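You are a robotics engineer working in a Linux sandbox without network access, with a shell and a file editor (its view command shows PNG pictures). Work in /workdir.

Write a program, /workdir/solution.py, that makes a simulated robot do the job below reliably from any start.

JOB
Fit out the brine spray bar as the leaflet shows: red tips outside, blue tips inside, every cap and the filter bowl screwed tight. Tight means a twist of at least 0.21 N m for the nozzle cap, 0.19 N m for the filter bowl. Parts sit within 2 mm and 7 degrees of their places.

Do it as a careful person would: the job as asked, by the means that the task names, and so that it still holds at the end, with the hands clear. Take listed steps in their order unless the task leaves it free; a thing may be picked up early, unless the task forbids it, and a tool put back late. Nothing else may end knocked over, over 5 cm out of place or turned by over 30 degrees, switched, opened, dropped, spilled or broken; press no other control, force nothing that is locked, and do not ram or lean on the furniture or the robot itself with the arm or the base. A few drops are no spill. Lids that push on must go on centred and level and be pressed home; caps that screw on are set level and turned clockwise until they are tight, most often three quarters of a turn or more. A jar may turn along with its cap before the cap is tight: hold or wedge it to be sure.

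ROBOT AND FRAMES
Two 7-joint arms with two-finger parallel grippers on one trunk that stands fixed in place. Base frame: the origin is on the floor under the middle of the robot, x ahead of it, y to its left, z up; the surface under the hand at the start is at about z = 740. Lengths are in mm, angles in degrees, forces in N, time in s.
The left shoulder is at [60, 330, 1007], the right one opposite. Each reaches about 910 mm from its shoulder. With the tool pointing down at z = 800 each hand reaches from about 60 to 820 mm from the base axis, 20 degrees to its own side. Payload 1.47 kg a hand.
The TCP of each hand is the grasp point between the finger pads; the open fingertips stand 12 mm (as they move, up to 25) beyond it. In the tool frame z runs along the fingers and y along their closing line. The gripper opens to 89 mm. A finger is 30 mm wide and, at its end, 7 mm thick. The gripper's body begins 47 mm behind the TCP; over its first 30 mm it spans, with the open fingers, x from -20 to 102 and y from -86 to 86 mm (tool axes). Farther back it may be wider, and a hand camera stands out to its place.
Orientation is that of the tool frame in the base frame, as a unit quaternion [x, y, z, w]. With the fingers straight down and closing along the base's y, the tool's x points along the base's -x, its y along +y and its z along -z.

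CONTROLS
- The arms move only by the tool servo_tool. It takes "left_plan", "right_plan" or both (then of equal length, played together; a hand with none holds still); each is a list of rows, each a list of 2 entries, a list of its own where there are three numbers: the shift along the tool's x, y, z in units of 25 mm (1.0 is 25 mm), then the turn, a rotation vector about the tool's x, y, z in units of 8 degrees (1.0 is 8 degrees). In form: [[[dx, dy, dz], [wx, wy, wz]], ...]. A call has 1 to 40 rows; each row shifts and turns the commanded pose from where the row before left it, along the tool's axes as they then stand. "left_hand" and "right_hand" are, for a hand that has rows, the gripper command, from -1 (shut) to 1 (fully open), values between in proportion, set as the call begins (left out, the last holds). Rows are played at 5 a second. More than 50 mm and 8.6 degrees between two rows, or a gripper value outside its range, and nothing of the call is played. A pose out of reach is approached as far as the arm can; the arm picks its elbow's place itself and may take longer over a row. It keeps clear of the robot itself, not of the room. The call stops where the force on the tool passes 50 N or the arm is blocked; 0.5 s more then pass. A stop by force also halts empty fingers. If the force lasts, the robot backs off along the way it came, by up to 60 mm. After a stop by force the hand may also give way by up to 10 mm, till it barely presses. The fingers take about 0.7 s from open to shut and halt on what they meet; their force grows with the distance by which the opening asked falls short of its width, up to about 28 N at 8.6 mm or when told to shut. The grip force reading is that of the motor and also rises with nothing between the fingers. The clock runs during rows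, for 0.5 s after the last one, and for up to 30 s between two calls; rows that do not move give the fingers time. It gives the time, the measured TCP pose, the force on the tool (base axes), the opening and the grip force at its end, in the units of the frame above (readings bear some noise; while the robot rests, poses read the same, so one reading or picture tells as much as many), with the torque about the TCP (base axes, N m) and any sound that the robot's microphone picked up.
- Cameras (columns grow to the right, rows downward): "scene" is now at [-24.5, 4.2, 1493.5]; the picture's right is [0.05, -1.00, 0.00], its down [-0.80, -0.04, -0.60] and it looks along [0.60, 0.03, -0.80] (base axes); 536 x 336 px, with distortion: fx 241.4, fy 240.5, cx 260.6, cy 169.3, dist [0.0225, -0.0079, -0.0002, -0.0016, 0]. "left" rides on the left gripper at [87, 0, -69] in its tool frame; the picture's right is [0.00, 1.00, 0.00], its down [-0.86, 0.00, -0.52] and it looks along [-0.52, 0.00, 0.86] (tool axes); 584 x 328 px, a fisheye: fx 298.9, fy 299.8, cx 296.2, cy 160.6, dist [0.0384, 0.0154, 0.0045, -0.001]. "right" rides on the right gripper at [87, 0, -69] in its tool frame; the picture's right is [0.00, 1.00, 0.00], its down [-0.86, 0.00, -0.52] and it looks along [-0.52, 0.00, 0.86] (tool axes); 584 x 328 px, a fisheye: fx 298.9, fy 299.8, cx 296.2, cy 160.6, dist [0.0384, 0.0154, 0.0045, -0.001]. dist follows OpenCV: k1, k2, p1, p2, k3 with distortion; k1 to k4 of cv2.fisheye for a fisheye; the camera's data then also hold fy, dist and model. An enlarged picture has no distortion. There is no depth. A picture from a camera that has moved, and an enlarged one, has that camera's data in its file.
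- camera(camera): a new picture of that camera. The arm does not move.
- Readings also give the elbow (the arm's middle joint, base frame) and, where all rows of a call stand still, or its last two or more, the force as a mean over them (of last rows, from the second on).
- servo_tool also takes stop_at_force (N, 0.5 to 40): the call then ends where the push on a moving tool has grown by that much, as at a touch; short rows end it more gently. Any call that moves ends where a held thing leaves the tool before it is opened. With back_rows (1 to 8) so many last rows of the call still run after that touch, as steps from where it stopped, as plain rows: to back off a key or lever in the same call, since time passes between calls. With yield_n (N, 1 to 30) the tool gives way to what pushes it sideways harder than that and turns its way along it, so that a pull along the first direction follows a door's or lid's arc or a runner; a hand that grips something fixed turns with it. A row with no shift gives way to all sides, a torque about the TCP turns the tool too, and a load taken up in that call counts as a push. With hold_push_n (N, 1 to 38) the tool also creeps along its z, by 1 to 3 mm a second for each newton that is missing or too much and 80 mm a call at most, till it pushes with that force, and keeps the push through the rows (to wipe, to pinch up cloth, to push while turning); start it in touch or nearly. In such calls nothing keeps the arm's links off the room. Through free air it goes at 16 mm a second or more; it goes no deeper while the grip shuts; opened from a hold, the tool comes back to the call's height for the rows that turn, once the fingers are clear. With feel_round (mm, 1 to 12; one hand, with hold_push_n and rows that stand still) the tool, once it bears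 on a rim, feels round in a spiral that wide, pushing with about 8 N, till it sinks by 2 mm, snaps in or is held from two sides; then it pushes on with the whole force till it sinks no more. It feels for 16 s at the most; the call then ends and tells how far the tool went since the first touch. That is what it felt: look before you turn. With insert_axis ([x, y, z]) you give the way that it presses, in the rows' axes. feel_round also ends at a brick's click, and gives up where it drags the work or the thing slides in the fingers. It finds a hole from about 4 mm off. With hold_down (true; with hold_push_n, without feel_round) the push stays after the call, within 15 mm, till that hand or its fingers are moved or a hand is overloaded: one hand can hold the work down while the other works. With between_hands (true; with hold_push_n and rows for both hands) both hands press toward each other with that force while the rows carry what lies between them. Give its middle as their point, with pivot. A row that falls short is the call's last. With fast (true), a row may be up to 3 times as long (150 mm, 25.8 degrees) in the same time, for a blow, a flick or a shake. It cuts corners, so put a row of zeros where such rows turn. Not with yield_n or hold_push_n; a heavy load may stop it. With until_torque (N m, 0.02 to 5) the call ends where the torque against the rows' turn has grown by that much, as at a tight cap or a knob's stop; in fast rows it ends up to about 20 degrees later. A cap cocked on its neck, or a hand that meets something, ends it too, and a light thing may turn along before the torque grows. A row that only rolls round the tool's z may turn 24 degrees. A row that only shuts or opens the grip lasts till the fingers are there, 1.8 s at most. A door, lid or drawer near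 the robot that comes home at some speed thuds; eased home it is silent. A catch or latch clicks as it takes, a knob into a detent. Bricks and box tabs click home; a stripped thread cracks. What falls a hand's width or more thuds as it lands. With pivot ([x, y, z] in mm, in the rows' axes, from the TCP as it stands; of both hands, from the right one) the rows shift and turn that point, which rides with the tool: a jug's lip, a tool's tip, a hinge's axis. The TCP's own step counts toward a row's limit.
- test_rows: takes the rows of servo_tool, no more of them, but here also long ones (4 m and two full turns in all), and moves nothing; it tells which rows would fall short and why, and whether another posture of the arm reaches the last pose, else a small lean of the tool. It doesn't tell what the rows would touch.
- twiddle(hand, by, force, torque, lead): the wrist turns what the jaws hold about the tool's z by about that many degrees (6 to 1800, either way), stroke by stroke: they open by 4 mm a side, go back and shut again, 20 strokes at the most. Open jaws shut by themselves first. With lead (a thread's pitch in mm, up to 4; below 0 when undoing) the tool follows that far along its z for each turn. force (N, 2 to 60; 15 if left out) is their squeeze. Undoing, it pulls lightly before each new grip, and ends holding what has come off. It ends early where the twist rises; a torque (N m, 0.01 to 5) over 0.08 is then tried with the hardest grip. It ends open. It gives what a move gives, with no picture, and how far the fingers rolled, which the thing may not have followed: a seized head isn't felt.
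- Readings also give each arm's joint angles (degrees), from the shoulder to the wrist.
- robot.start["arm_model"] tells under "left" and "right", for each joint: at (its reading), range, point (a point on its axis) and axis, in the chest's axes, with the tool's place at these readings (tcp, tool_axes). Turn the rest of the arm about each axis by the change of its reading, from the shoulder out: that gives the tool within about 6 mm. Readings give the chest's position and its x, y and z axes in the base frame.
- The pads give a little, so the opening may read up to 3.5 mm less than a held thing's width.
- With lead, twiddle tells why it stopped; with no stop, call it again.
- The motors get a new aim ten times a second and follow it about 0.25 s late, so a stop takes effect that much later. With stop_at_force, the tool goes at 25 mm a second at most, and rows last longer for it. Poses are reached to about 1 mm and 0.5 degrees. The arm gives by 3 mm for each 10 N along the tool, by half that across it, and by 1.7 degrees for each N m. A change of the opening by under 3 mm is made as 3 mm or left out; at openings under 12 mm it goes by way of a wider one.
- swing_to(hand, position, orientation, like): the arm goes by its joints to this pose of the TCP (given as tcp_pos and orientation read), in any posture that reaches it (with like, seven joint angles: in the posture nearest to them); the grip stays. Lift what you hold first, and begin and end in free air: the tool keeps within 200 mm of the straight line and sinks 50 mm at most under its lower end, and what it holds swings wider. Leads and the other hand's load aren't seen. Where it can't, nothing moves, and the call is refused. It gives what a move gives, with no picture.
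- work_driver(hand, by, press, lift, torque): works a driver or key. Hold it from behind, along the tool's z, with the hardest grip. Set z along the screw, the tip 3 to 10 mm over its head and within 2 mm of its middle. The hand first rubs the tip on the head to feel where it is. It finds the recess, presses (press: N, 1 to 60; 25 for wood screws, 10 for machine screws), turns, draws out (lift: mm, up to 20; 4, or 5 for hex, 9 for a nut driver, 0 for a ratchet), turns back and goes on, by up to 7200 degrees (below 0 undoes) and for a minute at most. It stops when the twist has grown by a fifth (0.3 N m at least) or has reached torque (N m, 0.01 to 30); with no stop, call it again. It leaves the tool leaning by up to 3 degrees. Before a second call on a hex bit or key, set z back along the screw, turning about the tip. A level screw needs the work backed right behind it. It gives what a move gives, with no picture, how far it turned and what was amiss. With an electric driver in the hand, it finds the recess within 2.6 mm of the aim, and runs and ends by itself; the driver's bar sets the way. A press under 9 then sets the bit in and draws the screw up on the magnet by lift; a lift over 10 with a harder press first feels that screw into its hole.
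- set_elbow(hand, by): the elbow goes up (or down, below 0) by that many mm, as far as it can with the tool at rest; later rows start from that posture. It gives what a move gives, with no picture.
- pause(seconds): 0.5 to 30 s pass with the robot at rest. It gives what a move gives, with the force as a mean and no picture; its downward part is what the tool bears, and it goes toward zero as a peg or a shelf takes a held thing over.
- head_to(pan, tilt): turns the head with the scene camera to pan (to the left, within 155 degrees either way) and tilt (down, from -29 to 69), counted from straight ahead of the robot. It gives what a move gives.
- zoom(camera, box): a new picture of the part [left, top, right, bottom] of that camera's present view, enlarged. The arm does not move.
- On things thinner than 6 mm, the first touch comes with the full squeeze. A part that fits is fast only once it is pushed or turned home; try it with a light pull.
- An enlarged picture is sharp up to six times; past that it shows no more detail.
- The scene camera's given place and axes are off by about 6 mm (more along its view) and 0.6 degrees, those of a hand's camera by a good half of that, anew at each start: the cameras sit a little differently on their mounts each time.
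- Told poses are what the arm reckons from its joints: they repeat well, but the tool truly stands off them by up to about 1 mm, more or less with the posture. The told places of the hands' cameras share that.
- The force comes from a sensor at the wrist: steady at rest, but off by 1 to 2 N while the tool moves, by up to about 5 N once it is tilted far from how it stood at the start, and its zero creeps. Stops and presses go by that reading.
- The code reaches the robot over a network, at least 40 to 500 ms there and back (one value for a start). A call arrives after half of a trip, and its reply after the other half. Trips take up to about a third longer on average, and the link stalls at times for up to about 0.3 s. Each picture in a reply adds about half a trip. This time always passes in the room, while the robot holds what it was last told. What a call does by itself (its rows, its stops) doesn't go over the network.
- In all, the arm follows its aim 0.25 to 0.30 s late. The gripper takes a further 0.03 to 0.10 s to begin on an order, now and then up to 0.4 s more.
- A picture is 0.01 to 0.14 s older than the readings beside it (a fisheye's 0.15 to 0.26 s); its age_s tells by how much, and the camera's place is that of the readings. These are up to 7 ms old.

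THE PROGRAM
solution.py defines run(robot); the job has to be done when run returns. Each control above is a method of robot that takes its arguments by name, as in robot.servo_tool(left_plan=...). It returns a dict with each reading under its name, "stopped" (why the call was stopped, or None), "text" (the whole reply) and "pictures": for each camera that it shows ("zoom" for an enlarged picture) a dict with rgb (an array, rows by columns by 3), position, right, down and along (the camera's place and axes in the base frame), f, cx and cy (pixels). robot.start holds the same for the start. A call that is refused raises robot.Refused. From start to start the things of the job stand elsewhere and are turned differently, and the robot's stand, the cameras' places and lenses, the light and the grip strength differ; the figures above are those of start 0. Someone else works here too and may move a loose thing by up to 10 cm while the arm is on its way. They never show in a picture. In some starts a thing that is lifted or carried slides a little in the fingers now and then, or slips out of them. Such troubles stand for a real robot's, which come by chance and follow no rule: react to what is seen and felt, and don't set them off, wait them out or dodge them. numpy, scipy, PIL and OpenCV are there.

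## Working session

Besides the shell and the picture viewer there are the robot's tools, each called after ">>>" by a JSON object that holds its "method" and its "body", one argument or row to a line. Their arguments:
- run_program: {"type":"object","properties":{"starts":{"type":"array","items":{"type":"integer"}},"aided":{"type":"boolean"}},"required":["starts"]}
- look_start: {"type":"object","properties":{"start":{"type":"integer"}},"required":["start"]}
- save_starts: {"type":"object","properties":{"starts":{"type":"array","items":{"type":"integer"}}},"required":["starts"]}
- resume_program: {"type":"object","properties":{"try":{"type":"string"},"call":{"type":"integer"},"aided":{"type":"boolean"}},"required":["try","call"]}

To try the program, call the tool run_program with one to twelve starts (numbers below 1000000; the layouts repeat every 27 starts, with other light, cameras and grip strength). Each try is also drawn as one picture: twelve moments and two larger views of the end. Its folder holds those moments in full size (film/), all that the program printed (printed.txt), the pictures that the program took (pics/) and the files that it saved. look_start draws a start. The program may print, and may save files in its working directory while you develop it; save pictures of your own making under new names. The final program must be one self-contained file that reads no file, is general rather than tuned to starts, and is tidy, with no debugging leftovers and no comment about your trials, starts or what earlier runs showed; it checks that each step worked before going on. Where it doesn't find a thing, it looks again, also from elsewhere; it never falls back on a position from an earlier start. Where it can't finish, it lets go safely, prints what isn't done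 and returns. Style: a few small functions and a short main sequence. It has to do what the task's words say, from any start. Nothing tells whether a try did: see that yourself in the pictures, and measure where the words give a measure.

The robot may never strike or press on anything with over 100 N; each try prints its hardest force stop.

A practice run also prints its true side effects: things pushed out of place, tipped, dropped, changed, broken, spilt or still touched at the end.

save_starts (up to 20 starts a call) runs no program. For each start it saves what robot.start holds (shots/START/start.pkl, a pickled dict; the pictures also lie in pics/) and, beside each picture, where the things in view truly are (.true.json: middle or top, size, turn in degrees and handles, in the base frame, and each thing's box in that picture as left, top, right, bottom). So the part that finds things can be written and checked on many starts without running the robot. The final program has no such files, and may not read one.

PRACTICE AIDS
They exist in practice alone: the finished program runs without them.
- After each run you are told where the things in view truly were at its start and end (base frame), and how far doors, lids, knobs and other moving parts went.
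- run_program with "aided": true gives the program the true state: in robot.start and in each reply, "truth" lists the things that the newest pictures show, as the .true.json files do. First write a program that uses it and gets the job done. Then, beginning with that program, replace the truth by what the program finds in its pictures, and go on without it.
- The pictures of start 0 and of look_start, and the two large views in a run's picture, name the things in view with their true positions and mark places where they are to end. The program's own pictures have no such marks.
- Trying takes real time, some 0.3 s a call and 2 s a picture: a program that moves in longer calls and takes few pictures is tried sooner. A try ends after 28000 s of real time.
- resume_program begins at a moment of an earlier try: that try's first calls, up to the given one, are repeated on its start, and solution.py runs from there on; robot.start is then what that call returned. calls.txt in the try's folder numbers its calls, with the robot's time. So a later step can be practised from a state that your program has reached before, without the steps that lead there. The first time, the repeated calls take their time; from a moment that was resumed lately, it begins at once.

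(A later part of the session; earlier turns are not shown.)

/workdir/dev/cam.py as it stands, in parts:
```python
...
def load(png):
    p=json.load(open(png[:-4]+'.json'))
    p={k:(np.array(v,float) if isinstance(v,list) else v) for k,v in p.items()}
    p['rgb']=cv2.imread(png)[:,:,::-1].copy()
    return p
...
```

View /workdir/v/a.png

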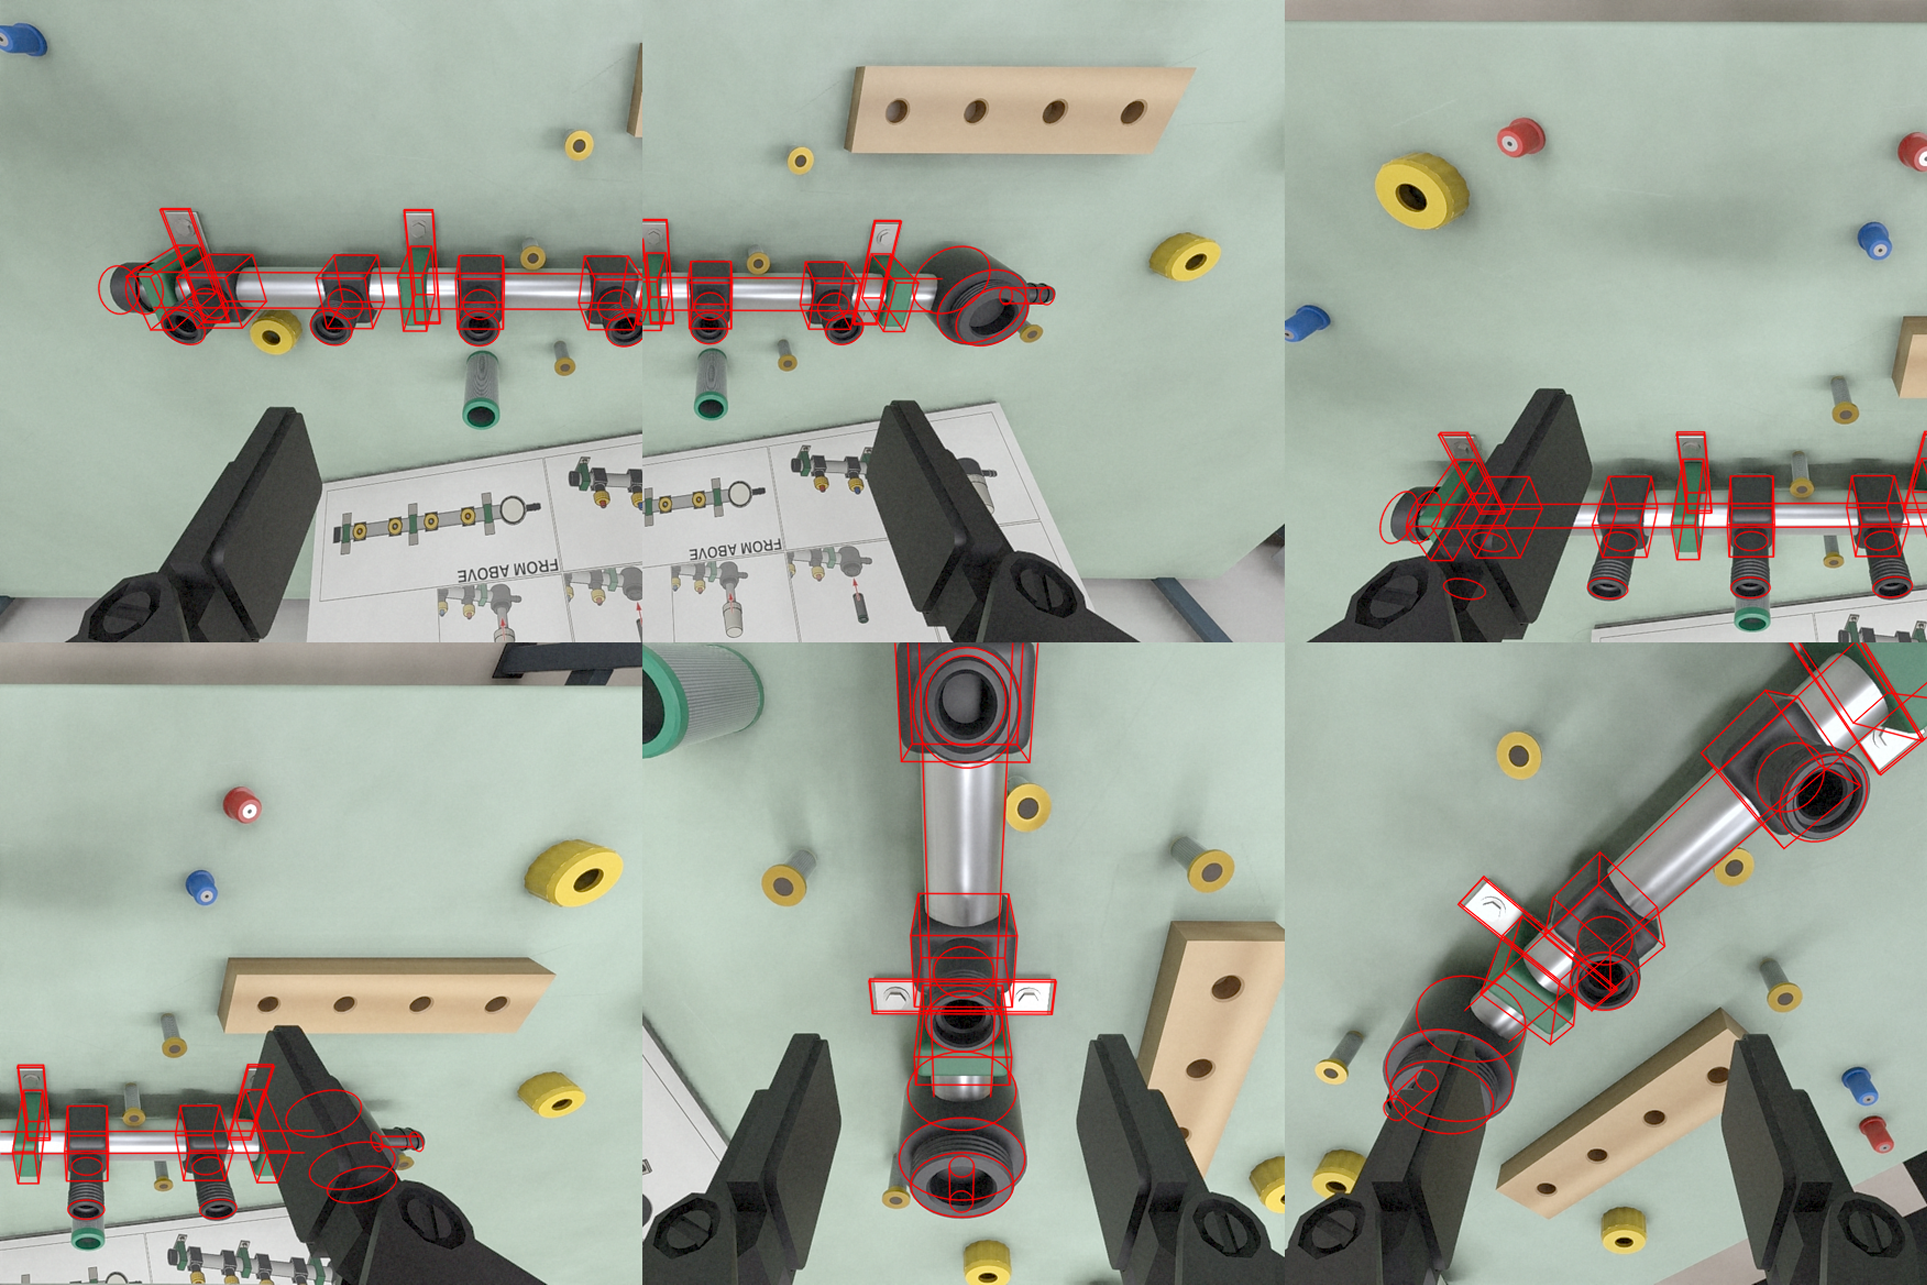

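View /workdir/v/b.png

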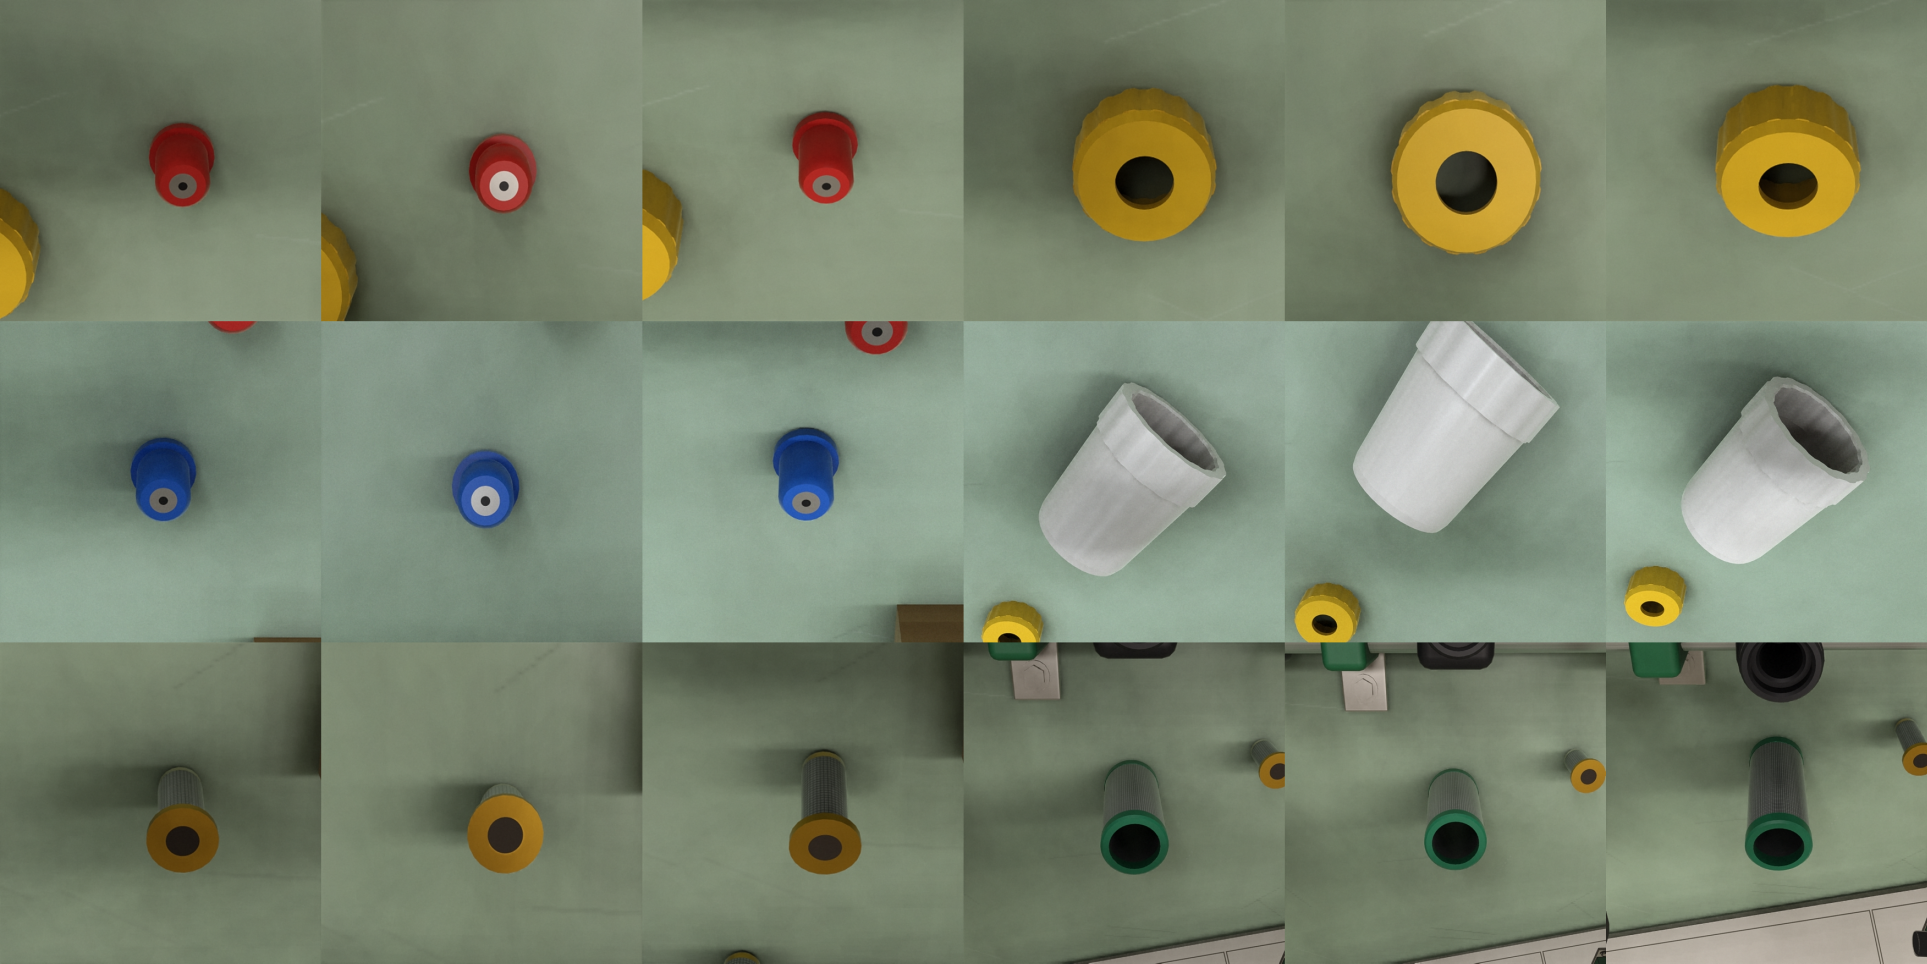

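```bash
cd /workdir && cat > dev/mot.py <<'E'
import pickle
import cv2
import numpy as np
from scipy.spatial.transform import Rotation

STILL = [[0, 0, 0], [0, 0, 0]]
LOG = []

def turned(axis, degrees):
    return Rotation.from_euler(axis, degrees, degrees=True).as_matrix()

def tool_axes(yaw, lean=0.0):
    return turned('z', yaw) @ np.diag([-1.0, 1.0, -1.0]) @ turned('y', lean)

def fingertip(width):
    return np.sqrt(55 ** 2 - (width / 2 - 9) ** 2) - 29.9

def proj(p,X):
    X=np.asarray(X,float); M=np.array([p['right'],p['down'],p['along']],float).T; c=(X-p['position'])@M
    x,y=c[...,0]/c[...,2],c[...,1]/c[...,2]
    if p.get('model')=='fisheye':
        r=np.hypot(c[...,0],c[...,1])+1e-12; t=np.arctan2(r,c[...,2]); k=p['dist']
        td=t*(1+k[0]*t**2+k[1]*t**4+k[2]*t**6+k[3]*t**8); x,y=c[...,0]/r*td,c[...,1]/r*td
    return np.stack([p['f']*x+p['cx'],p.get('fy',p['f'])*y+p['cy']],-1)

class Hand:
    def __init__(s, robot, side):
        s.robot, s.side = robot, side
        s.sign = 1 if side == 'left' else -1
        s.shoulder = np.array([60.0, 330.0 * s.sign, 1007.0])
        s.read(robot.start)
        s.aim, s.aim_rot = s.pos, s.rot
        s.lean = 0.0
        yaw = np.degrees(np.arctan2(-s.rot[0, 1], s.rot[1, 1]))
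        guess = s.azimuth(s.pos) + 180 + robot.start[side + '_joint angles'][6] * s.sign
        s.yaw = guess + (yaw - guess + 180) % 360 - 180
        c = robot.start['pictures'][side]
        s.cam = dict(c, position=s.rot.T @ (c['position'] - s.pos), **{k: s.rot.T @ c[k] for k in ('right', 'down', 'along')})
    def azimuth(s, p):
        return np.degrees(np.arctan2(p[1] - s.shoulder[1], p[0] - s.shoulder[0]))
    def read(s, r):
        s.last = r
        s.pos = np.array(r[s.side + '_tcp_pos'], float)
        s.rot = Rotation.from_quat(r[s.side + '_orientation']).as_matrix()
        s.width = r[s.side + '_width']
        s.force = np.array(r[s.side + '_force'])
    def call(s, name, **kw):
        r = getattr(s.robot, name)(**kw)
        LOG.append((name, {k: v for k, v in kw.items() if 'plan' not in k}, r))
        if 'left_tcp_pos' in r:
            s.read(r)
        return r
    def sync(s):
        s.aim = s.pos + np.clip(s.aim - s.pos, -0.6, 0.6)
        w = Rotation.from_matrix(s.aim_rot @ s.rot.T).as_rotvec()
        s.aim_rot = Rotation.from_rotvec(np.clip(w, -0.005, 0.005)).as_matrix() @ s.rot
    def rows(s, way, step):
        p, R, yaw, lean, rows = s.aim, s.aim_rot, s.yaw, s.lean, []
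        for w in way:
            q = np.array(w[0], float); y = w[1] if len(w) > 1 else yaw; l = w[2] if len(w) > 2 else lean
            n = int(np.ceil(max(np.linalg.norm(q - p) / step, np.hypot(y - yaw, l - lean) / 7.5, 1)))
            d = (q - p) / n
            for k in np.arange(1, n + 1) / n:
                Q = tool_axes(yaw + k * (y - yaw), lean + k * (l - lean))
                rows.append([(R.T @ d / 25).tolist(), (np.degrees(Rotation.from_matrix(R.T @ Q).as_rotvec()) / 8).tolist()])
                R = Q
            p, yaw, lean = q, y, l
        return rows, (p, R, yaw, lean)
    def move(s, *way, grip=None, step=45.0, rest=2, sync=True, **kw):
        rows, end = s.rows(way, step)
        rows += [STILL] * rest
        if grip is not None:
            kw[s.side + '_hand'] = float(np.clip(grip / 44.5 - 1, -1, 1))
        for i in range(0, len(rows), 40):
            r = s.call('servo_tool', **{s.side + '_plan': rows[i:i + 40]}, **kw)
            if r['stopped']: break
        s.aim, s.aim_rot, s.yaw, s.lean = end
        s.off = s.pos - s.aim
        if sync: s.sync()
        return r
    def grip(s, width, n=1):
        return s.move(grip=width, rest=n)
    def settle(s, p, tol=0.25, tries=6):
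        p = np.array(p, float)
        s.move((p,))
        for i in range(tries):
            e = np.abs(s.pos - p)[:2] > tol
            if not e.any(): break
            s.move((p + np.r_[e * 2.5 * (-1) ** i, 0],), (p + np.r_[e * 2.5 * (-1) ** i, 0],), (p,), rest=3)
        return i
    def zoom(s, X, half, tag=''):
        u, v = proj(s.cam, s.rot.T @ (np.array(X) - s.pos)); H, W = s.cam['rgb'].shape[:2]
        u = np.clip(u, half, W - half); v = np.clip(v, half, H - half)
        r = s.call('zoom', camera=s.side, box=[int(u - half), int(v - half), int(u + half), int(v + half)])
        r['readings'] = s.last; r['tag'] = tag + ' ' + s.side
        return r['pictures']['zoom']
    def show(s, tag=''):
        r, h = s.last, s.side
        print(tag, 't', r['time_s'], r[h+'_tcp_pos'], 'off', s.off.round(1), 'F', r[h+'_force'], 'T', r[h+'_torque'], 'w', r[h+'_width'], 'gf', r[h+'_grip_force'], 'q7', r[h+'_joint angles'][6], 'stop', r['stopped'])

def save():
    pickle.dump(LOG, open('log.pkl', 'wb'))
E
cat > dev/e6.py <<'E'
def run(robot):
    T=robot.start['truth']
    blk=np.array([t for t in T if 'block' in t['name']][0]['centre'])
    head=np.array([blk[0]+110,blk[1],740])
    H=[Hand(robot,'left'),Hand(robot,'right')]
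    for h in H: h.move(([300,h.sign*480,1000],h.yaw))
    for h,u in zip(H,(95,255)):
        N=head+[0,-u,76]; az=h.azimuth(N)
        h.move((N+[0,0,150],az+40))
        for i,rel in enumerate((40,95,150,205,260,320)):
            for dz,dx in ((40,0),(75,30)) if i%2 else ((75,-20),(40,0)):
                h.move((N+[0,0,dz]+tool_axes(az+rel)@[dx,0,0],az+rel),rest=3); h.call('pause',seconds=0.6)
                h.zoom(N,50,'nozzle')
            h.show(rel)
        h.move((N+[0,0,45],az+270),grip=0,rest=5)
        h.move((N+[0,0,15],),stop_at_force=3,step=1.5); h.show('touch'); h.call('pause',seconds=1); h.show('rest')
        h.move((N+[0,0,45],)); h.show('up')
        h.move((N+[0,0,150],az+60),([300,h.sign*480,1000],h.azimuth([300,h.sign*480])+40),grip=89)
    save()
E
cat dev/mot.py dev/e6.py > solution.py; python3 - <<'E'
import json,glob
for s in range(20):
    T=json.load(open(glob.glob(f'/workdir/shots/{s}/pics/*scene.true.json')[0]))
    T=T if isinstance(T,list) else T[list(T)[0]]
    print(s,[ (t['centre'],t.get('yaw')) for t in T if 'block' in t['name']])
E
```

```text
Traceback (most recent call last):
  File "<stdin>", line 5, in <module>
TypeError: 'float' object is not iterable
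```

```bash
cd /workdir && head -c 900 shots/0/pics/*scene.true.json; echo; python3 - <<'E'
import json,glob
for s in range(20):
    T=json.load(open(glob.glob(f'/workdir/shots/{s}/pics/*scene.true.json')[0]))
    T=[v for v in T.values() if isinstance(v,list) and v and isinstance(v[0],dict)][0]
    print(s,[ (t['centre'],) for t in T if 'block' in t['name']],len(T))
E
```

```text
{"time_s": 0.0, "things": [{"name": "tip strainer", "centre": [635.0, 181.0, 754.0], "size": [15.0, 15.0, 28.0], "yaw": 34.0, "tilt": 0, "foot_top_z": [740.0, 768.0]}, {"name": "red spray tip", "centre": [379.0, 20.0, 749.0], "size": [15.0, 15.0, 18.0], "yaw": 159.0, "tilt": 0, "foot_top_z": [740.0, 758.0], "box": [258, 199, 263, 205]}, {"name": "tip strainer", "centre": [662.0, 4.0, 754.0], "size": [15.0, 15.0, 28.0], "yaw": -173.0, "tilt": 0, "foot_top_z": [740.0, 768.0]}, {"name": "blue spray tip", "centre": [468.0, -294.0, 749.0], "size": [15.0, 15.0, 18.0], "yaw": -24.0, "tilt": 0, "foot_top_z": [740.0, 758.0], "box": [345, 181, 350, 187]}, {"name": "tip strainer", "centre": [580.0, -23.0, 754.0], "size": [15.0, 15.0, 28.0], "yaw": -102.0, "tilt": 3, "foot_top_z": [740.0, 769.0]}, {"name": "blue spray tip", "centre": [420.0, 6.0, 749.0], "size": [15.0, 15.0, 18.0], "yaw": -18.0, "ti
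0 [([490.0, 120.0, 749.0],)] 15
1 [([490.0, 170.0, 749.0],)] 15
2 [([540.0, 120.0, 749.0],)] 15
3 [([490.0, 70.0, 749.0],)] 15
4 [([340.0, 20.0, 749.0],)] 16
5 [([540.0, 120.0, 749.0],)] 15
6 [([590.0, 120.0, 749.0],)] 14
7 [([490.0, 70.0, 749.0],)] 15
8 [([590.0, 120.0, 749.0],)] 15
9 [([540.0, 120.0, 749.0],)] 15
10 [([340.0, 220.0, 749.0],)] 16
11 [([440.0, 170.0, 749.0],)] 16
12 [] 13
13 [([440.0, 220.0, 749.0],)] 15
14 [([540.0, 70.0, 749.0],)] 14
15 [([490.0, 120.0, 749.0],)] 16
16 [([590.0, 220.0, 749.0],)] 15
17 [([440.0, 70.0, 749.0],)] 16
18 [([490.0, 70.0, 749.0],)] 16
19 [([390.0, 170.0, 749.0],)] 16
```

>>> {"method": "run_program", "body": {
  "starts": [0,7,11,5],
  "aided": true
}}

```text
start 0: the program ran to its end; ended at 140 s after 89 calls; force stops 0; side effects: none; picture: runs/008_start0/film.png
truly, at the start (base frame, mm): tip strainer middle [635.0, 181.0, 754.0], turned 34.0 degrees; red spray tip middle [379.0, 20.0, 749.0], turned 159.0 degrees; tip strainer middle [662.0, 4.0, 754.0], turned -173.0 degrees; blue spray tip middle [468.0, -294.0, 749.0], turned -24.0 degrees; tip strainer middle [580.0, -23.0, 754.0], turned -102.0 degrees; blue spray tip middle [420.0, 6.0, 749.0], turned -18.0 degrees; tip strainer middle [515.0, -2.0, 754.0], turned -176.0 degrees; red spray tip middle [373.0, -152.0, 749.0], turned 180.0 degrees; filter screen middle [680.0, -55.0, 770.0], turned 82.0 degrees; nozzle cap middle [412.0, 195.0, 748.0], turned -174.0 degrees; nozzle cap middle [582.0, 281.0, 748.0], turned -59.0 degrees; nozzle cap middle [646.0, -205.0, 748.0], turned 155.0 degrees; nozzle cap middle [396.0, -202.0, 748.0], turned 135.0 degrees; filter bowl middle [486.0, 343.0, 765.0], turned -37.0 degrees; strainer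 block middle [490.0, 120.0, 749.0], turned -90.0 degrees
truly, at the end (base frame, mm): tip strainer middle [635.0, 181.0, 754.0], turned 34.0 degrees; red spray tip middle [379.0, 20.0, 749.0], turned 159.0 degrees; tip strainer middle [662.0, 4.0, 754.0], turned -173.0 degrees; blue spray tip middle [468.0, -294.0, 749.0], turned -24.0 degrees; tip strainer middle [580.0, -23.0, 754.0], turned -102.0 degrees; blue spray tip middle [420.0, 6.0, 749.0], turned -18.0 degrees; tip strainer middle [515.0, -2.0, 754.0], turned -176.0 degrees; red spray tip middle [373.0, -152.0, 749.0], turned 180.0 degrees; filter screen middle [680.0, -55.0, 770.0], turned 82.0 degrees; nozzle cap middle [412.0, 195.0, 748.0], turned -174.0 degrees; nozzle cap middle [582.0, 281.0, 748.0], turned -59.0 degrees; nozzle cap middle [646.0, -205.0, 748.0], turned 155.0 degrees; nozzle cap middle [396.0, -202.0, 748.0], turned 135.0 degrees; filter bowl middle [486.0, 343.0, 765.0], turned -37.0 degrees
 stop None
95 t 21.4 [588.5, -2.4, 891.4] off [ 1.  -0.2  0.4] F [0.1, 0.1, -0.2] T [-0.02, 0.02, -0.01] w 88.9 gf 0.1 q7 -105.2 stop None
150 t 28.3 [600.0, 25.2, 856.2] off [-0.1  0.1  0. ] F [0.2, -0.1, 0.0] T [0.02, 0.04, 0.0] w 88.9 gf 0.2 q7 -56.8 stop None
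205 t 35.4 [629.5, 23.7, 891.2] off [-0.3  1.   0.3] F [-0.1, 0.1, 0.0] T [-0.02, -0.02, -0.01] w 88.9 gf 0.0 q7 -1.5 stop None
260 t 42.3 [599.8, 24.8, 856.1] off [-0.2 -0.2  0. ] F [-0.1, 0.0, -0.1] T [-0.01, -0.02, 0.0] w 88.9 gf 0.1 q7 48.9 stop None
320 t 49.4 [588.9, 52.6, 891.3] off [-0.6 -0.4  0.3] F [0.0, 0.0, -0.1] T [0.0, 0.0, -0.01] w 88.9 gf 0.0 q7 104.4 stop None
touch t 56.1 [600.1, 24.9, 842.4] off [ 0.1 -0.1 11.4] F [0.1, 0.3, 0.4] T [-0.04, 0.01, 0.0] w 0.0 gf 23.1 q7 58.8 stop stopped in row 15 (left hand): the force on the tool changed by as much as was asked; the commanded pose now lies on the row's line, as far along as the tool got
rest t 57.7 [600.1, 24.8, 842.4] off [ 0.1 -0.1 11.4] F [-0.3, 0.1, 0.6] T [0.0, -0.05, 0.0] w 0.0 gf 22.5 q7 58.8 stop None
up t 59.0 [599.7, 24.7, 861.5] off [-0.3 -0.3  0.5] F [-0.2, 0.2, 0.1] T [-0.02, -0.04, 0.0] w 0.0 gf 22.3 q7 58.9 stop None
40 t 85.4 [600.0, -134.9, 856.5] off [-0.1  0.   0.4] F [-0.2, -0.1, -0.1] T [0.03, -0.03, 0.01] w 88.9 gf 0.1 q7 133.8 stop None
95 t 92.5 [612.3, -162.1, 891.4] off [-0.2  0.1  0.4] F [-0.1, -0.3, -0.1] T [0.05, -0.02, 0.0] w 88.9 gf 0.0 q7 79.5 stop None
150 t 99.4 [599.7, -135.1, 856.3] off [-0.2 -0.1  0.3] F [-0.3, -0.2, 0.3] T [0.03, -0.05, 0.0] w 88.9 gf 0.0 q7 30.2 stop None
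205 t 106.5 [620.7, -113.6, 891.3] off [-0.6  0.2  0.2] F [-0.3, -0.1, 0.0] T [0.02, -0.06, 0.0] w 88.9 gf 0.0 q7 -20.0 stop None
260 t 113.4 [600.0, -134.9, 856.5] off [0.  0.1 0.4] F [-0.4, -0.2, 0.4] T [0.03, -0.06, 0.0] w 88.9 gf 0.0 q7 -73.2 stop None
320 t 120.5 [571.6, -124.8, 891.1] off [-0.2 -0.1  0.1] F [-0.1, 0.0, 0.1] T [0.01, -0.02, 0.0] w 88.9 gf 0.1 q7 -128.6 stop None
touch t 127.4 [599.9, -135.2, 842.2] off [-0.1 -0.2 11.2] F [-0.5, -0.3, 0.5] T [0.02, -0.04, 0.0] w 0.0 gf 22.5 q7 -81.8 stop stopped in row 16 (right hand): the force on the tool changed by as much as was asked; the commanded pose now lies on the row's line, as far along as the tool got
rest t 128.9 [600.0, -135.1, 842.2] off [-0.1 -0.2 11.2] F [-0.4, -0.1, 0.3] T [0.02, -0.06, 0.0] w 0.0 gf 22.5 q7 -81.8 stop None
up t 130.2 [599.9, -135.0, 861.4] off [-0.1  0.   0.4] F [-0.5, -0.2, 0.2] T [0.03, -0.07, 0.0] w 0.0 gf 23.1 q7 -82.3 stop None

start 7: the program ran to its end; ended at 150 s after 88 calls; force stops 0; side effects: none; picture: runs/008_start7/film.png
truly, at the start (base frame, mm): tip strainer middle [644.0, -32.0, 754.0], turned -131.0 degrees; red spray tip middle [642.0, -411.0, 749.0], turned -146.0 degrees; tip strainer middle [375.0, -19.0, 754.0], turned 70.0 degrees; blue spray tip middle [605.0, -340.0, 749.0], turned -75.0 degrees; tip strainer middle [563.0, -68.0, 754.0], turned 140.0 degrees; blue spray tip middle [568.0, -361.0, 749.0], turned -20.0 degrees; tip strainer middle [444.0, -294.0, 754.0], turned 83.0 degrees; red spray tip middle [442.0, -429.0, 749.0], turned 104.0 degrees; filter screen middle [382.0, 238.0, 770.0], turned -82.0 degrees; nozzle cap middle [664.0, 286.0, 748.0], turned 43.0 degrees; nozzle cap middle [579.0, 223.0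, 748.0], turned -101.0 degrees; nozzle cap middle [468.0, -344.0, 748.0], turned -9.0 degrees; nozzle cap middle [525.0, -119.0, 748.0], turned 175.0 degrees; filter bowl middle [475.0, -200.0, 765.0], turned 99.0 degrees; strainer block middle [490.0, 70.0, 749.0], turned -90.0 degrees
truly, at the end (base frame, mm): tip strainer middle [644.0, -32.0, 754.0], turned -131.0 degrees; red spray tip middle [642.0, -411.0, 749.0], turned -146.0 degrees; tip strainer middle [375.0, -19.0, 754.0], turned 70.0 degrees; blue spray tip middle [605.0, -340.0, 749.0], turned -75.0 degrees; tip strainer middle [563.0, -68.0, 754.0], turned 140.0 degrees; blue spray tip middle [568.0, -361.0, 749.0], turned -20.0 degrees; tip strainer middle [444.0, -294.0, 754.0], turned 83.0 degrees; red spray tip middle [442.0, -429.0, 749.0], turned 104.0 degrees; filter screen middle [382.0, 238.0, 770.0], turned -82.0 degrees; nozzle cap middle [664.0, 286.0, 748.0], turned 43.0 degrees; nozzle cap middle [579.0, 223.0, 748.0], turned -101.0 degrees; nozzle cap middle [468.0, -344.0, 748.0], turned -9.0 degrees; nozzle cap middle [525.0, -119.0, 748.0], turned 175.0 degrees; filter bowl middle [475.0, -200.0, 765.0], turned 99.0 degrees
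0] w 88.9 gf 0.1 q7 -158.5 stop None
95 t 23.6 [586.1, -51.2, 891.5] off [0.3 0.2 0.5] F [0.2, 0.2, -0.3] T [-0.03, 0.03, -0.01] w 88.9 gf 0.0 q7 -102.5 stop None
150 t 31.3 [600.5, -24.8, 856.5] off [0.5 0.2 0.5] F [0.2, -0.1, 0.0] T [0.01, 0.04, 0.0] w 88.9 gf 0.0 q7 -54.3 stop None
205 t 39.3 [630.4, -29.6, 891.1] off [ 0.7 -0.3  0.1] F [0.1, -0.2, 0.0] T [0.03, 0.01, -0.01] w 88.9 gf 0.1 q7 2.5 stop None
260 t 47.0 [600.4, -24.8, 856.0] off [ 0.4  0.2 -0.1] F [0.2, 0.0, -0.1] T [0.0, 0.03, -0.01] w 88.9 gf 0.1 q7 52.2 stop None
320 t 54.9 [591.6, 3.7, 891.3] off [0.1 0.1 0.4] F [0.2, 0.1, -0.1] T [-0.01, 0.02, 0.0] w 88.9 gf 0.1 q7 107.6 stop None
touch t 62.2 [600.7, -25.3, 842.2] off [ 0.7 -0.3 11.2] F [0.3, 0.0, 0.5] T [0.01, 0.03, 0.0] w 0.0 gf 19.8 q7 62.0 stop stopped in row 15 (left hand): the force on the tool changed by as much as was asked; the commanded pose now lies on the row's line, as far along as the tool got
rest t 63.9 [600.7, -25.3, 842.2] off [ 0.7 -0.3 11.2] F [0.1, 0.0, 0.2] T [0.01, 0.02, 0.0] w 0.0 gf 19.4 q7 62.0 stop None
up t 65.2 [600.7, -25.3, 861.7] off [ 0.7 -0.3  0.7] F [0.5, 0.1, 0.0] T [-0.03, 0.08, -0.02] w 0.0 gf 19.8 q7 62.7 stop None
40 t 92.1 [600.6, -184.8, 856.5] off [0.6 0.2 0.4] F [0.1, 0.0, 0.0] T [0.0, 0.01, 0.0] w 88.9 gf 0.1 q7 133.6 stop None
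95 t 100.0 [610.2, -213.2, 891.4] off [ 0.  -0.1  0.5] F [0.0, 0.0, 0.3] T [0.0, -0.01, 0.0] w 88.9 gf 0.1 q7 79.1 stop None
150 t 107.7 [600.6, -185.6, 856.5] off [ 0.6 -0.6  0.5] F [0.0, -0.1, 0.2] T [0.02, -0.01, 0.0] w 88.9 gf 0.0 q7 29.7 stop None
205 t 115.6 [623.2, -165.5, 891.6] off [0.2 0.3 0.6] F [-0.2, 0.0, 0.2] T [0.0, -0.03, -0.02] w 88.9 gf 0.0 q7 -20.9 stop None
260 t 123.4 [599.9, -185.3, 856.7] off [-0.1 -0.3  0.7] F [0.0, 0.0, 0.4] T [0.0, -0.01, 0.0] w 88.9 gf 0.2 q7 -74.6 stop None
320 t 131.3 [573.6, -172.3, 891.4] off [0.8 0.  0.5] F [-0.2, -0.1, 0.3] T [0.02, -0.02, 0.0] w 88.9 gf 0.1 q7 -130.3 stop None
touch t 138.6 [600.2, -185.2, 842.6] off [ 0.2 -0.2 11.6] F [-0.4, -0.2, 0.8] T [0.02, -0.04, 0.0] w 0.0 gf 19.1 q7 -83.2 stop stopped in row 15 (right hand): the force on the tool changed by as much as was asked; the commanded pose now lies on the row's line, as far along as the tool got
rest t 140.3 [600.3, -185.1, 842.6] off [ 0.2 -0.2 11.6] F [-0.1, -0.1, 0.4] T [0.02, -0.03, 0.0] w 0.0 gf 18.9 q7 -83.2 stop None
up t 141.6 [599.9, -184.7, 861.4] off [-0.1  0.3  0.4] F [-0.2, -0.1, 0.1] T [0.02, -0.03, 0.0] w 0.0 gf 19.1 q7 -83.6 stop None

start 11: the program ran to its end; ended at 148 s after 89 calls; force stops 0; side effects: none; picture: runs/008_start11/film.png
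truly, at the start (base frame, mm): tip strainer middle [633.0, 267.0, 754.0], turned -168.0 degrees; red spray tip middle [650.0, 168.0, 749.0], turned -37.0 degrees; tip strainer middle [492.0, 154.0, 754.0], turned 160.0 degrees; blue spray tip middle [378.0, 21.0, 749.0], turned -159.0 degrees; tip strainer middle [380.0, -28.0, 754.0], turned 175.0 degrees; blue spray tip middle [388.0, -133.0, 749.0], turned -45.0 degrees; tip strainer middle [614.0, -199.0, 754.0], turned -14.0 degrees; red spray tip middle [322.0, 8.0, 749.0], turned -24.0 degrees; filter screen middle [616.0, 24.0, 770.0], turned 54.0 degrees; nozzle cap middle [547.0, 235.0, 748.0], turned 17.0 degrees; nozzle cap middle [367.0, 215.0, 748.0], turned -20.0 degrees; nozzle cap middle [481.0, -154.0, 748.0], turned -114.0 degrees; nozzle cap middle [499.0, -98.0, 748.0], turned -177.0 degrees; filter bowl middle [384.0, 343.0, 765.0], turned -72.0 degrees; strainer block middle [440.0, 170.0, 749.0], turned -90.0 degrees; leaflet middle [759.0, -78.0, 873.0], turned -92.0 degrees
truly, at the end (base frame, mm): tip strainer middle [633.0, 267.0, 754.0], turned -168.0 degrees; red spray tip middle [650.0, 168.0, 749.0], turned -37.0 degrees; tip strainer middle [492.0, 154.0, 754.0], turned 160.0 degrees; blue spray tip middle [378.0, 21.0, 749.0], turned -159.0 degrees; tip strainer middle [380.0, -28.0, 754.0], turned 175.0 degrees; blue spray tip middle [388.0, -133.0, 749.0], turned -45.0 degrees; tip strainer middle [614.0, -199.0, 754.0], turned -14.0 degrees; red spray tip middle [322.0, 8.0, 749.0], turned -24.0 degrees; filter screen middle [616.0, 24.0, 770.0], turned 54.0 degrees; nozzle cap middle [547.0, 235.0, 748.0], turned 17.0 degrees; nozzle cap middle [367.0, 215.0, 748.0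], turned -20.0 degrees; nozzle cap middle [481.0, -154.0, 748.0], turned -114.0 degrees; nozzle cap middle [499.0, -98.0, 748.0], turned -177.0 degrees; filter bowl middle [384.0, 343.0, 765.0], turned -72.0 degrees; strainer block middle [440.0, 170.0, 749.0], turned -90.0 degrees
w 88.9 gf 0.0 q7 -161.5 stop None
95 t 22.4 [538.3, 47.5, 890.5] off [-0.2  0.1 -0.5] F [0.1, -0.2, 0.2] T [0.03, 0.0, 0.01] w 88.9 gf 0.1 q7 -107.1 stop None
150 t 29.8 [549.9, 75.1, 855.2] off [-0.1  0.  -0.8] F [0.2, -0.1, 0.1] T [0.01, 0.02, 0.0] w 88.9 gf 0.1 q7 -61.2 stop None
205 t 37.5 [580.1, 73.8, 890.8] off [ 0.1  0.  -0.2] F [0.1, 0.0, 0.2] T [-0.01, 0.01, 0.0] w 88.9 gf 0.0 q7 -7.7 stop None
260 t 45.0 [550.0, 74.9, 856.0] off [ 0.  -0.1  0. ] F [-0.1, -0.2, 0.0] T [0.03, -0.02, 0.01] w 88.9 gf 0.0 q7 42.7 stop None
320 t 52.6 [538.5, 102.6, 890.1] off [-0.  -0.  -0.9] F [-0.1, -0.1, 0.1] T [0.02, -0.01, 0.0] w 88.9 gf 0.1 q7 97.8 stop None
touch t 59.8 [549.8, 74.5, 841.9] off [-0.2 -0.5 10.9] F [-0.3, 0.1, 0.5] T [0.01, -0.02, 0.0] w 0.0 gf 22.0 q7 52.4 stop stopped in row 15 (left hand): the force on the tool changed by as much as was asked; the commanded pose now lies on the row's line, as far along as the tool got
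rest t 61.4 [549.8, 74.4, 841.9] off [-0.2 -0.5 10.9] F [-0.1, -0.1, 0.2] T [0.02, -0.01, 0.0] w 0.0 gf 22.7 q7 52.4 stop None
up t 62.8 [550.2, 74.9, 861.3] off [ 0.2 -0.1  0.3] F [0.2, -0.1, 0.5] T [0.02, 0.02, 0.0] w 0.0 gf 23.0 q7 53.1 stop None
40 t 88.6 [550.2, -85.1, 855.2] off [ 0.1 -0.2 -0.9] F [0.2, 0.0, 0.1] T [0.0, 0.04, 0.0] w 88.9 gf 0.1 q7 136.7 stop None
95 t 96.2 [565.9, -110.9, 890.7] off [ 0.2 -0.3 -0.3] F [0.0, -0.1, 0.1] T [0.0, 0.01, 0.0] w 88.9 gf 0.0 q7 81.3 stop None
150 t 103.7 [550.1, -85.7, 855.1] off [ 0.1 -0.7 -1. ] F [-0.1, 0.1, 0.1] T [-0.02, 0.0, 0.0] w 88.9 gf 0.0 q7 31.7 stop None
205 t 111.4 [568.3, -61.8, 890.5] off [-0.3 -0.3 -0.5] F [-0.1, 0.0, -0.1] T [-0.01, 0.0, -0.01] w 88.9 gf 0.0 q7 -19.0 stop None
260 t 118.9 [549.6, -85.5, 855.7] off [-0.4 -0.5 -0.4] F [0.1, 0.2, 0.2] T [-0.03, 0.03, 0.01] w 88.9 gf 0.1 q7 -72.5 stop None
320 t 126.5 [520.6, -78.4, 890.8] off [-0.2 -0.4 -0.1] F [0.0, 0.1, 0.0] T [-0.02, 0.01, 0.0] w 88.9 gf 0.1 q7 -129.0 stop None
touch t 133.3 [550.4, -85.5, 842.9] off [ 0.4 -0.5 11.9] F [0.0, 0.0, 0.8] T [-0.01, 0.03, 0.01] w 0.0 gf 22.1 q7 -81.3 stop stopped in row 14 (right hand): the force on the tool changed by as much as was asked; the commanded pose now lies on the row's line, as far along as the tool got
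rest t 135.0 [550.5, -85.4, 842.9] off [ 0.4 -0.5 11.9] F [0.1, 0.0, 0.2] T [-0.01, 0.04, 0.01] w 0.0 gf 22.3 q7 -81.2 stop None
up t 136.3 [549.4, -85.1, 861.5] off [-0.6 -0.1  0.5] F [-0.1, 0.2, 0.1] T [-0.04, -0.01, 0.0] w 0.0 gf 22.2 q7 -81.8 stop None

start 5: the program ran to its end; ended at 144 s after 89 calls; force stops 0; side effects: none; picture: runs/008_start5/film.png
truly, at the start (base frame, mm): tip strainer middle [547.0, 318.0, 754.0], turned 90.0 degrees; red spray tip middle [458.0, 124.0, 749.0], turned -176.0 degrees; tip strainer middle [584.0, 385.0, 754.0], turned -132.0 degrees; blue spray tip middle [583.0, -36.0, 749.0], turned -7.0 degrees; tip strainer middle [588.0, 245.0, 754.0], turned -128.0 degrees; blue spray tip middle [519.0, -165.0, 749.0], turned -119.0 degrees; tip strainer middle [578.0, -153.0, 754.0], turned 142.0 degrees; red spray tip middle [467.0, -117.0, 749.0], turned -81.0 degrees; filter screen middle [431.0, -13.0, 770.0], turned -74.0 degrees; nozzle cap middle [485.0, 206.0, 748.0], turned -95.0 degrees; nozzle cap middle [475.0, 71.0, 748.0], turned 77.0 degrees; nozzle cap middle [702.0, -141.0, 748.0], turned -103.0 degrees; nozzle cap middle [586.0, -321.0, 748.0], turned 30.0 degrees; filter bowl middle [693.0, 168.0, 765.0], turned 127.0 degrees; strainer block middle [540.0, 120.0, 749.0], turned -90.0 degrees
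truly, at the end (base frame, mm): tip strainer middle [547.0, 318.0, 754.0], turned 90.0 degrees; red spray tip middle [458.0, 124.0, 749.0], turned -176.0 degrees; tip strainer middle [584.0, 385.0, 754.0], turned -132.0 degrees; blue spray tip middle [583.0, -36.0, 749.0], turned -7.0 degrees; tip strainer middle [588.0, 245.0, 754.0], turned -128.0 degrees; blue spray tip middle [519.0, -165.0, 749.0], turned -119.0 degrees; tip strainer middle [578.0, -153.0, 754.0], turned 142.0 degrees; red spray tip middle [467.0, -117.0, 749.0], turned -81.0 degrees; filter screen middle [431.0, -13.0, 770.0], turned -74.0 degrees; nozzle cap middle [485.0, 206.0, 748.0], turned -95.0 degrees; nozzle cap middle [475.0, 71.0, 748.0], turned 77.0 degrees; nozzle cap middle [702.0, -141.0, 748.0], turned -103.0 degrees; nozzle cap middle [586.0, -321.0, 748.0], turned 30.0 degrees; filter bowl middle [693.0, 168.0, 765.0], turned 127.0 degrees
.6 stop None
95 t 22.8 [638.3, -2.9, 891.3] off [-0.3 -0.3  0.2] F [0.4, 0.0, -0.1] T [-0.01, 0.06, 0.0] w 88.8 gf 0.1 q7 -99.7 stop None
150 t 30.0 [649.4, 24.8, 856.0] off [-0.6 -0.3  0. ] F [0.1, 0.6, 0.0] T [-0.08, 0.02, 0.0] w 88.8 gf 0.1 q7 -51.3 stop None
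205 t 37.4 [679.8, 23.7, 890.9] off [-0.2 -0.1  0. ] F [-0.2, 0.2, -0.2] T [-0.03, -0.04, 0.0] w 88.8 gf 0.1 q7 6.6 stop None
260 t 44.7 [650.0, 24.7, 855.7] off [ 0.  -0.3 -0.3] F [0.3, 0.1, -0.1] T [-0.01, 0.05, 0.0] w 88.8 gf 0.0 q7 55.4 stop None
320 t 52.3 [638.3, 52.6, 891.2] off [-0.1 -0.1  0.3] F [0.1, 0.3, -0.2] T [-0.05, 0.02, 0.0] w 88.8 gf 0.1 q7 110.5 stop None
touch t 59.1 [649.8, 24.7, 843.1] off [-0.2 -0.3 12.1] F [0.0, 0.5, 0.5] T [-0.06, 0.02, -0.01] w 0.0 gf 16.6 q7 65.7 stop stopped in row 14 (left hand): the force on the tool changed by as much as was asked; the commanded pose now lies on the row's line, as far along as the tool got
rest t 60.8 [649.9, 24.6, 843.1] off [-0.2 -0.3 12.1] F [0.3, 0.2, 0.1] T [-0.04, 0.04, -0.01] w 0.0 gf 16.8 q7 65.7 stop None
up t 62.0 [650.0, 24.5, 861.2] off [ 0.  -0.5  0.2] F [0.2, 0.3, -0.2] T [-0.05, 0.03, 0.0] w 0.0 gf 16.8 q7 66.3 stop None
40 t 88.0 [650.0, -135.6, 856.2] off [-0.2 -0.7  0.2] F [-0.4, -0.3, 0.2] T [0.05, -0.06, 0.0] w 88.8 gf 0.1 q7 125.2 stop None
95 t 95.4 [661.9, -162.8, 891.8] off [ 0.  -0.2  0.9] F [-0.3, -0.5, 0.1] T [0.07, -0.03, 0.0] w 88.8 gf 0.2 q7 72.3 stop None
150 t 102.7 [650.3, -135.1, 856.3] off [ 0.4 -0.1  0.4] F [-0.4, -0.1, 0.0] T [0.01, -0.05, 0.0] w 88.8 gf 0.1 q7 23.0 stop None
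205 t 110.1 [671.6, -114.5, 891.4] off [-0.2  0.   0.4] F [-0.3, -0.3, 0.0] T [0.04, -0.05, 0.0] w 88.8 gf 0.0 q7 -26.1 stop None
260 t 117.3 [650.2, -134.9, 856.5] off [0.2 0.1 0.5] F [-0.2, -0.1, 0.1] T [0.01, -0.03, 0.01] w 88.8 gf 0.1 q7 -79.3 stop None
320 t 124.7 [622.7, -124.4, 891.2] off [ 0.5 -0.5  0.3] F [-0.4, -0.2, -0.1] T [0.04, -0.06, 0.0] w 88.8 gf 0.0 q7 -132.9 stop None
touch t 131.7 [650.9, -135.6, 842.3] off [ 0.9 -0.6 11.3] F [-0.3, -0.4, 0.4] T [0.05, -0.01, 0.0] w 0.0 gf 20.6 q7 -87.9 stop stopped in row 15 (right hand): the force on the tool changed by as much as was asked; the commanded pose now lies on the row's line, as far along as the tool got
rest t 133.3 [651.0, -135.6, 842.3] off [ 0.9 -0.6 11.3] F [-0.3, -0.3, -0.1] T [0.05, -0.04, 0.01] w 0.0 gf 20.2 q7 -87.9 stop None
up t 134.6 [650.0, -134.9, 861.8] off [0.  0.1 0.8] F [-0.3, -0.2, -0.1] T [0.03, -0.03, 0.0] w 0.0 gf 20.2 q7 -87.9 stop None
```

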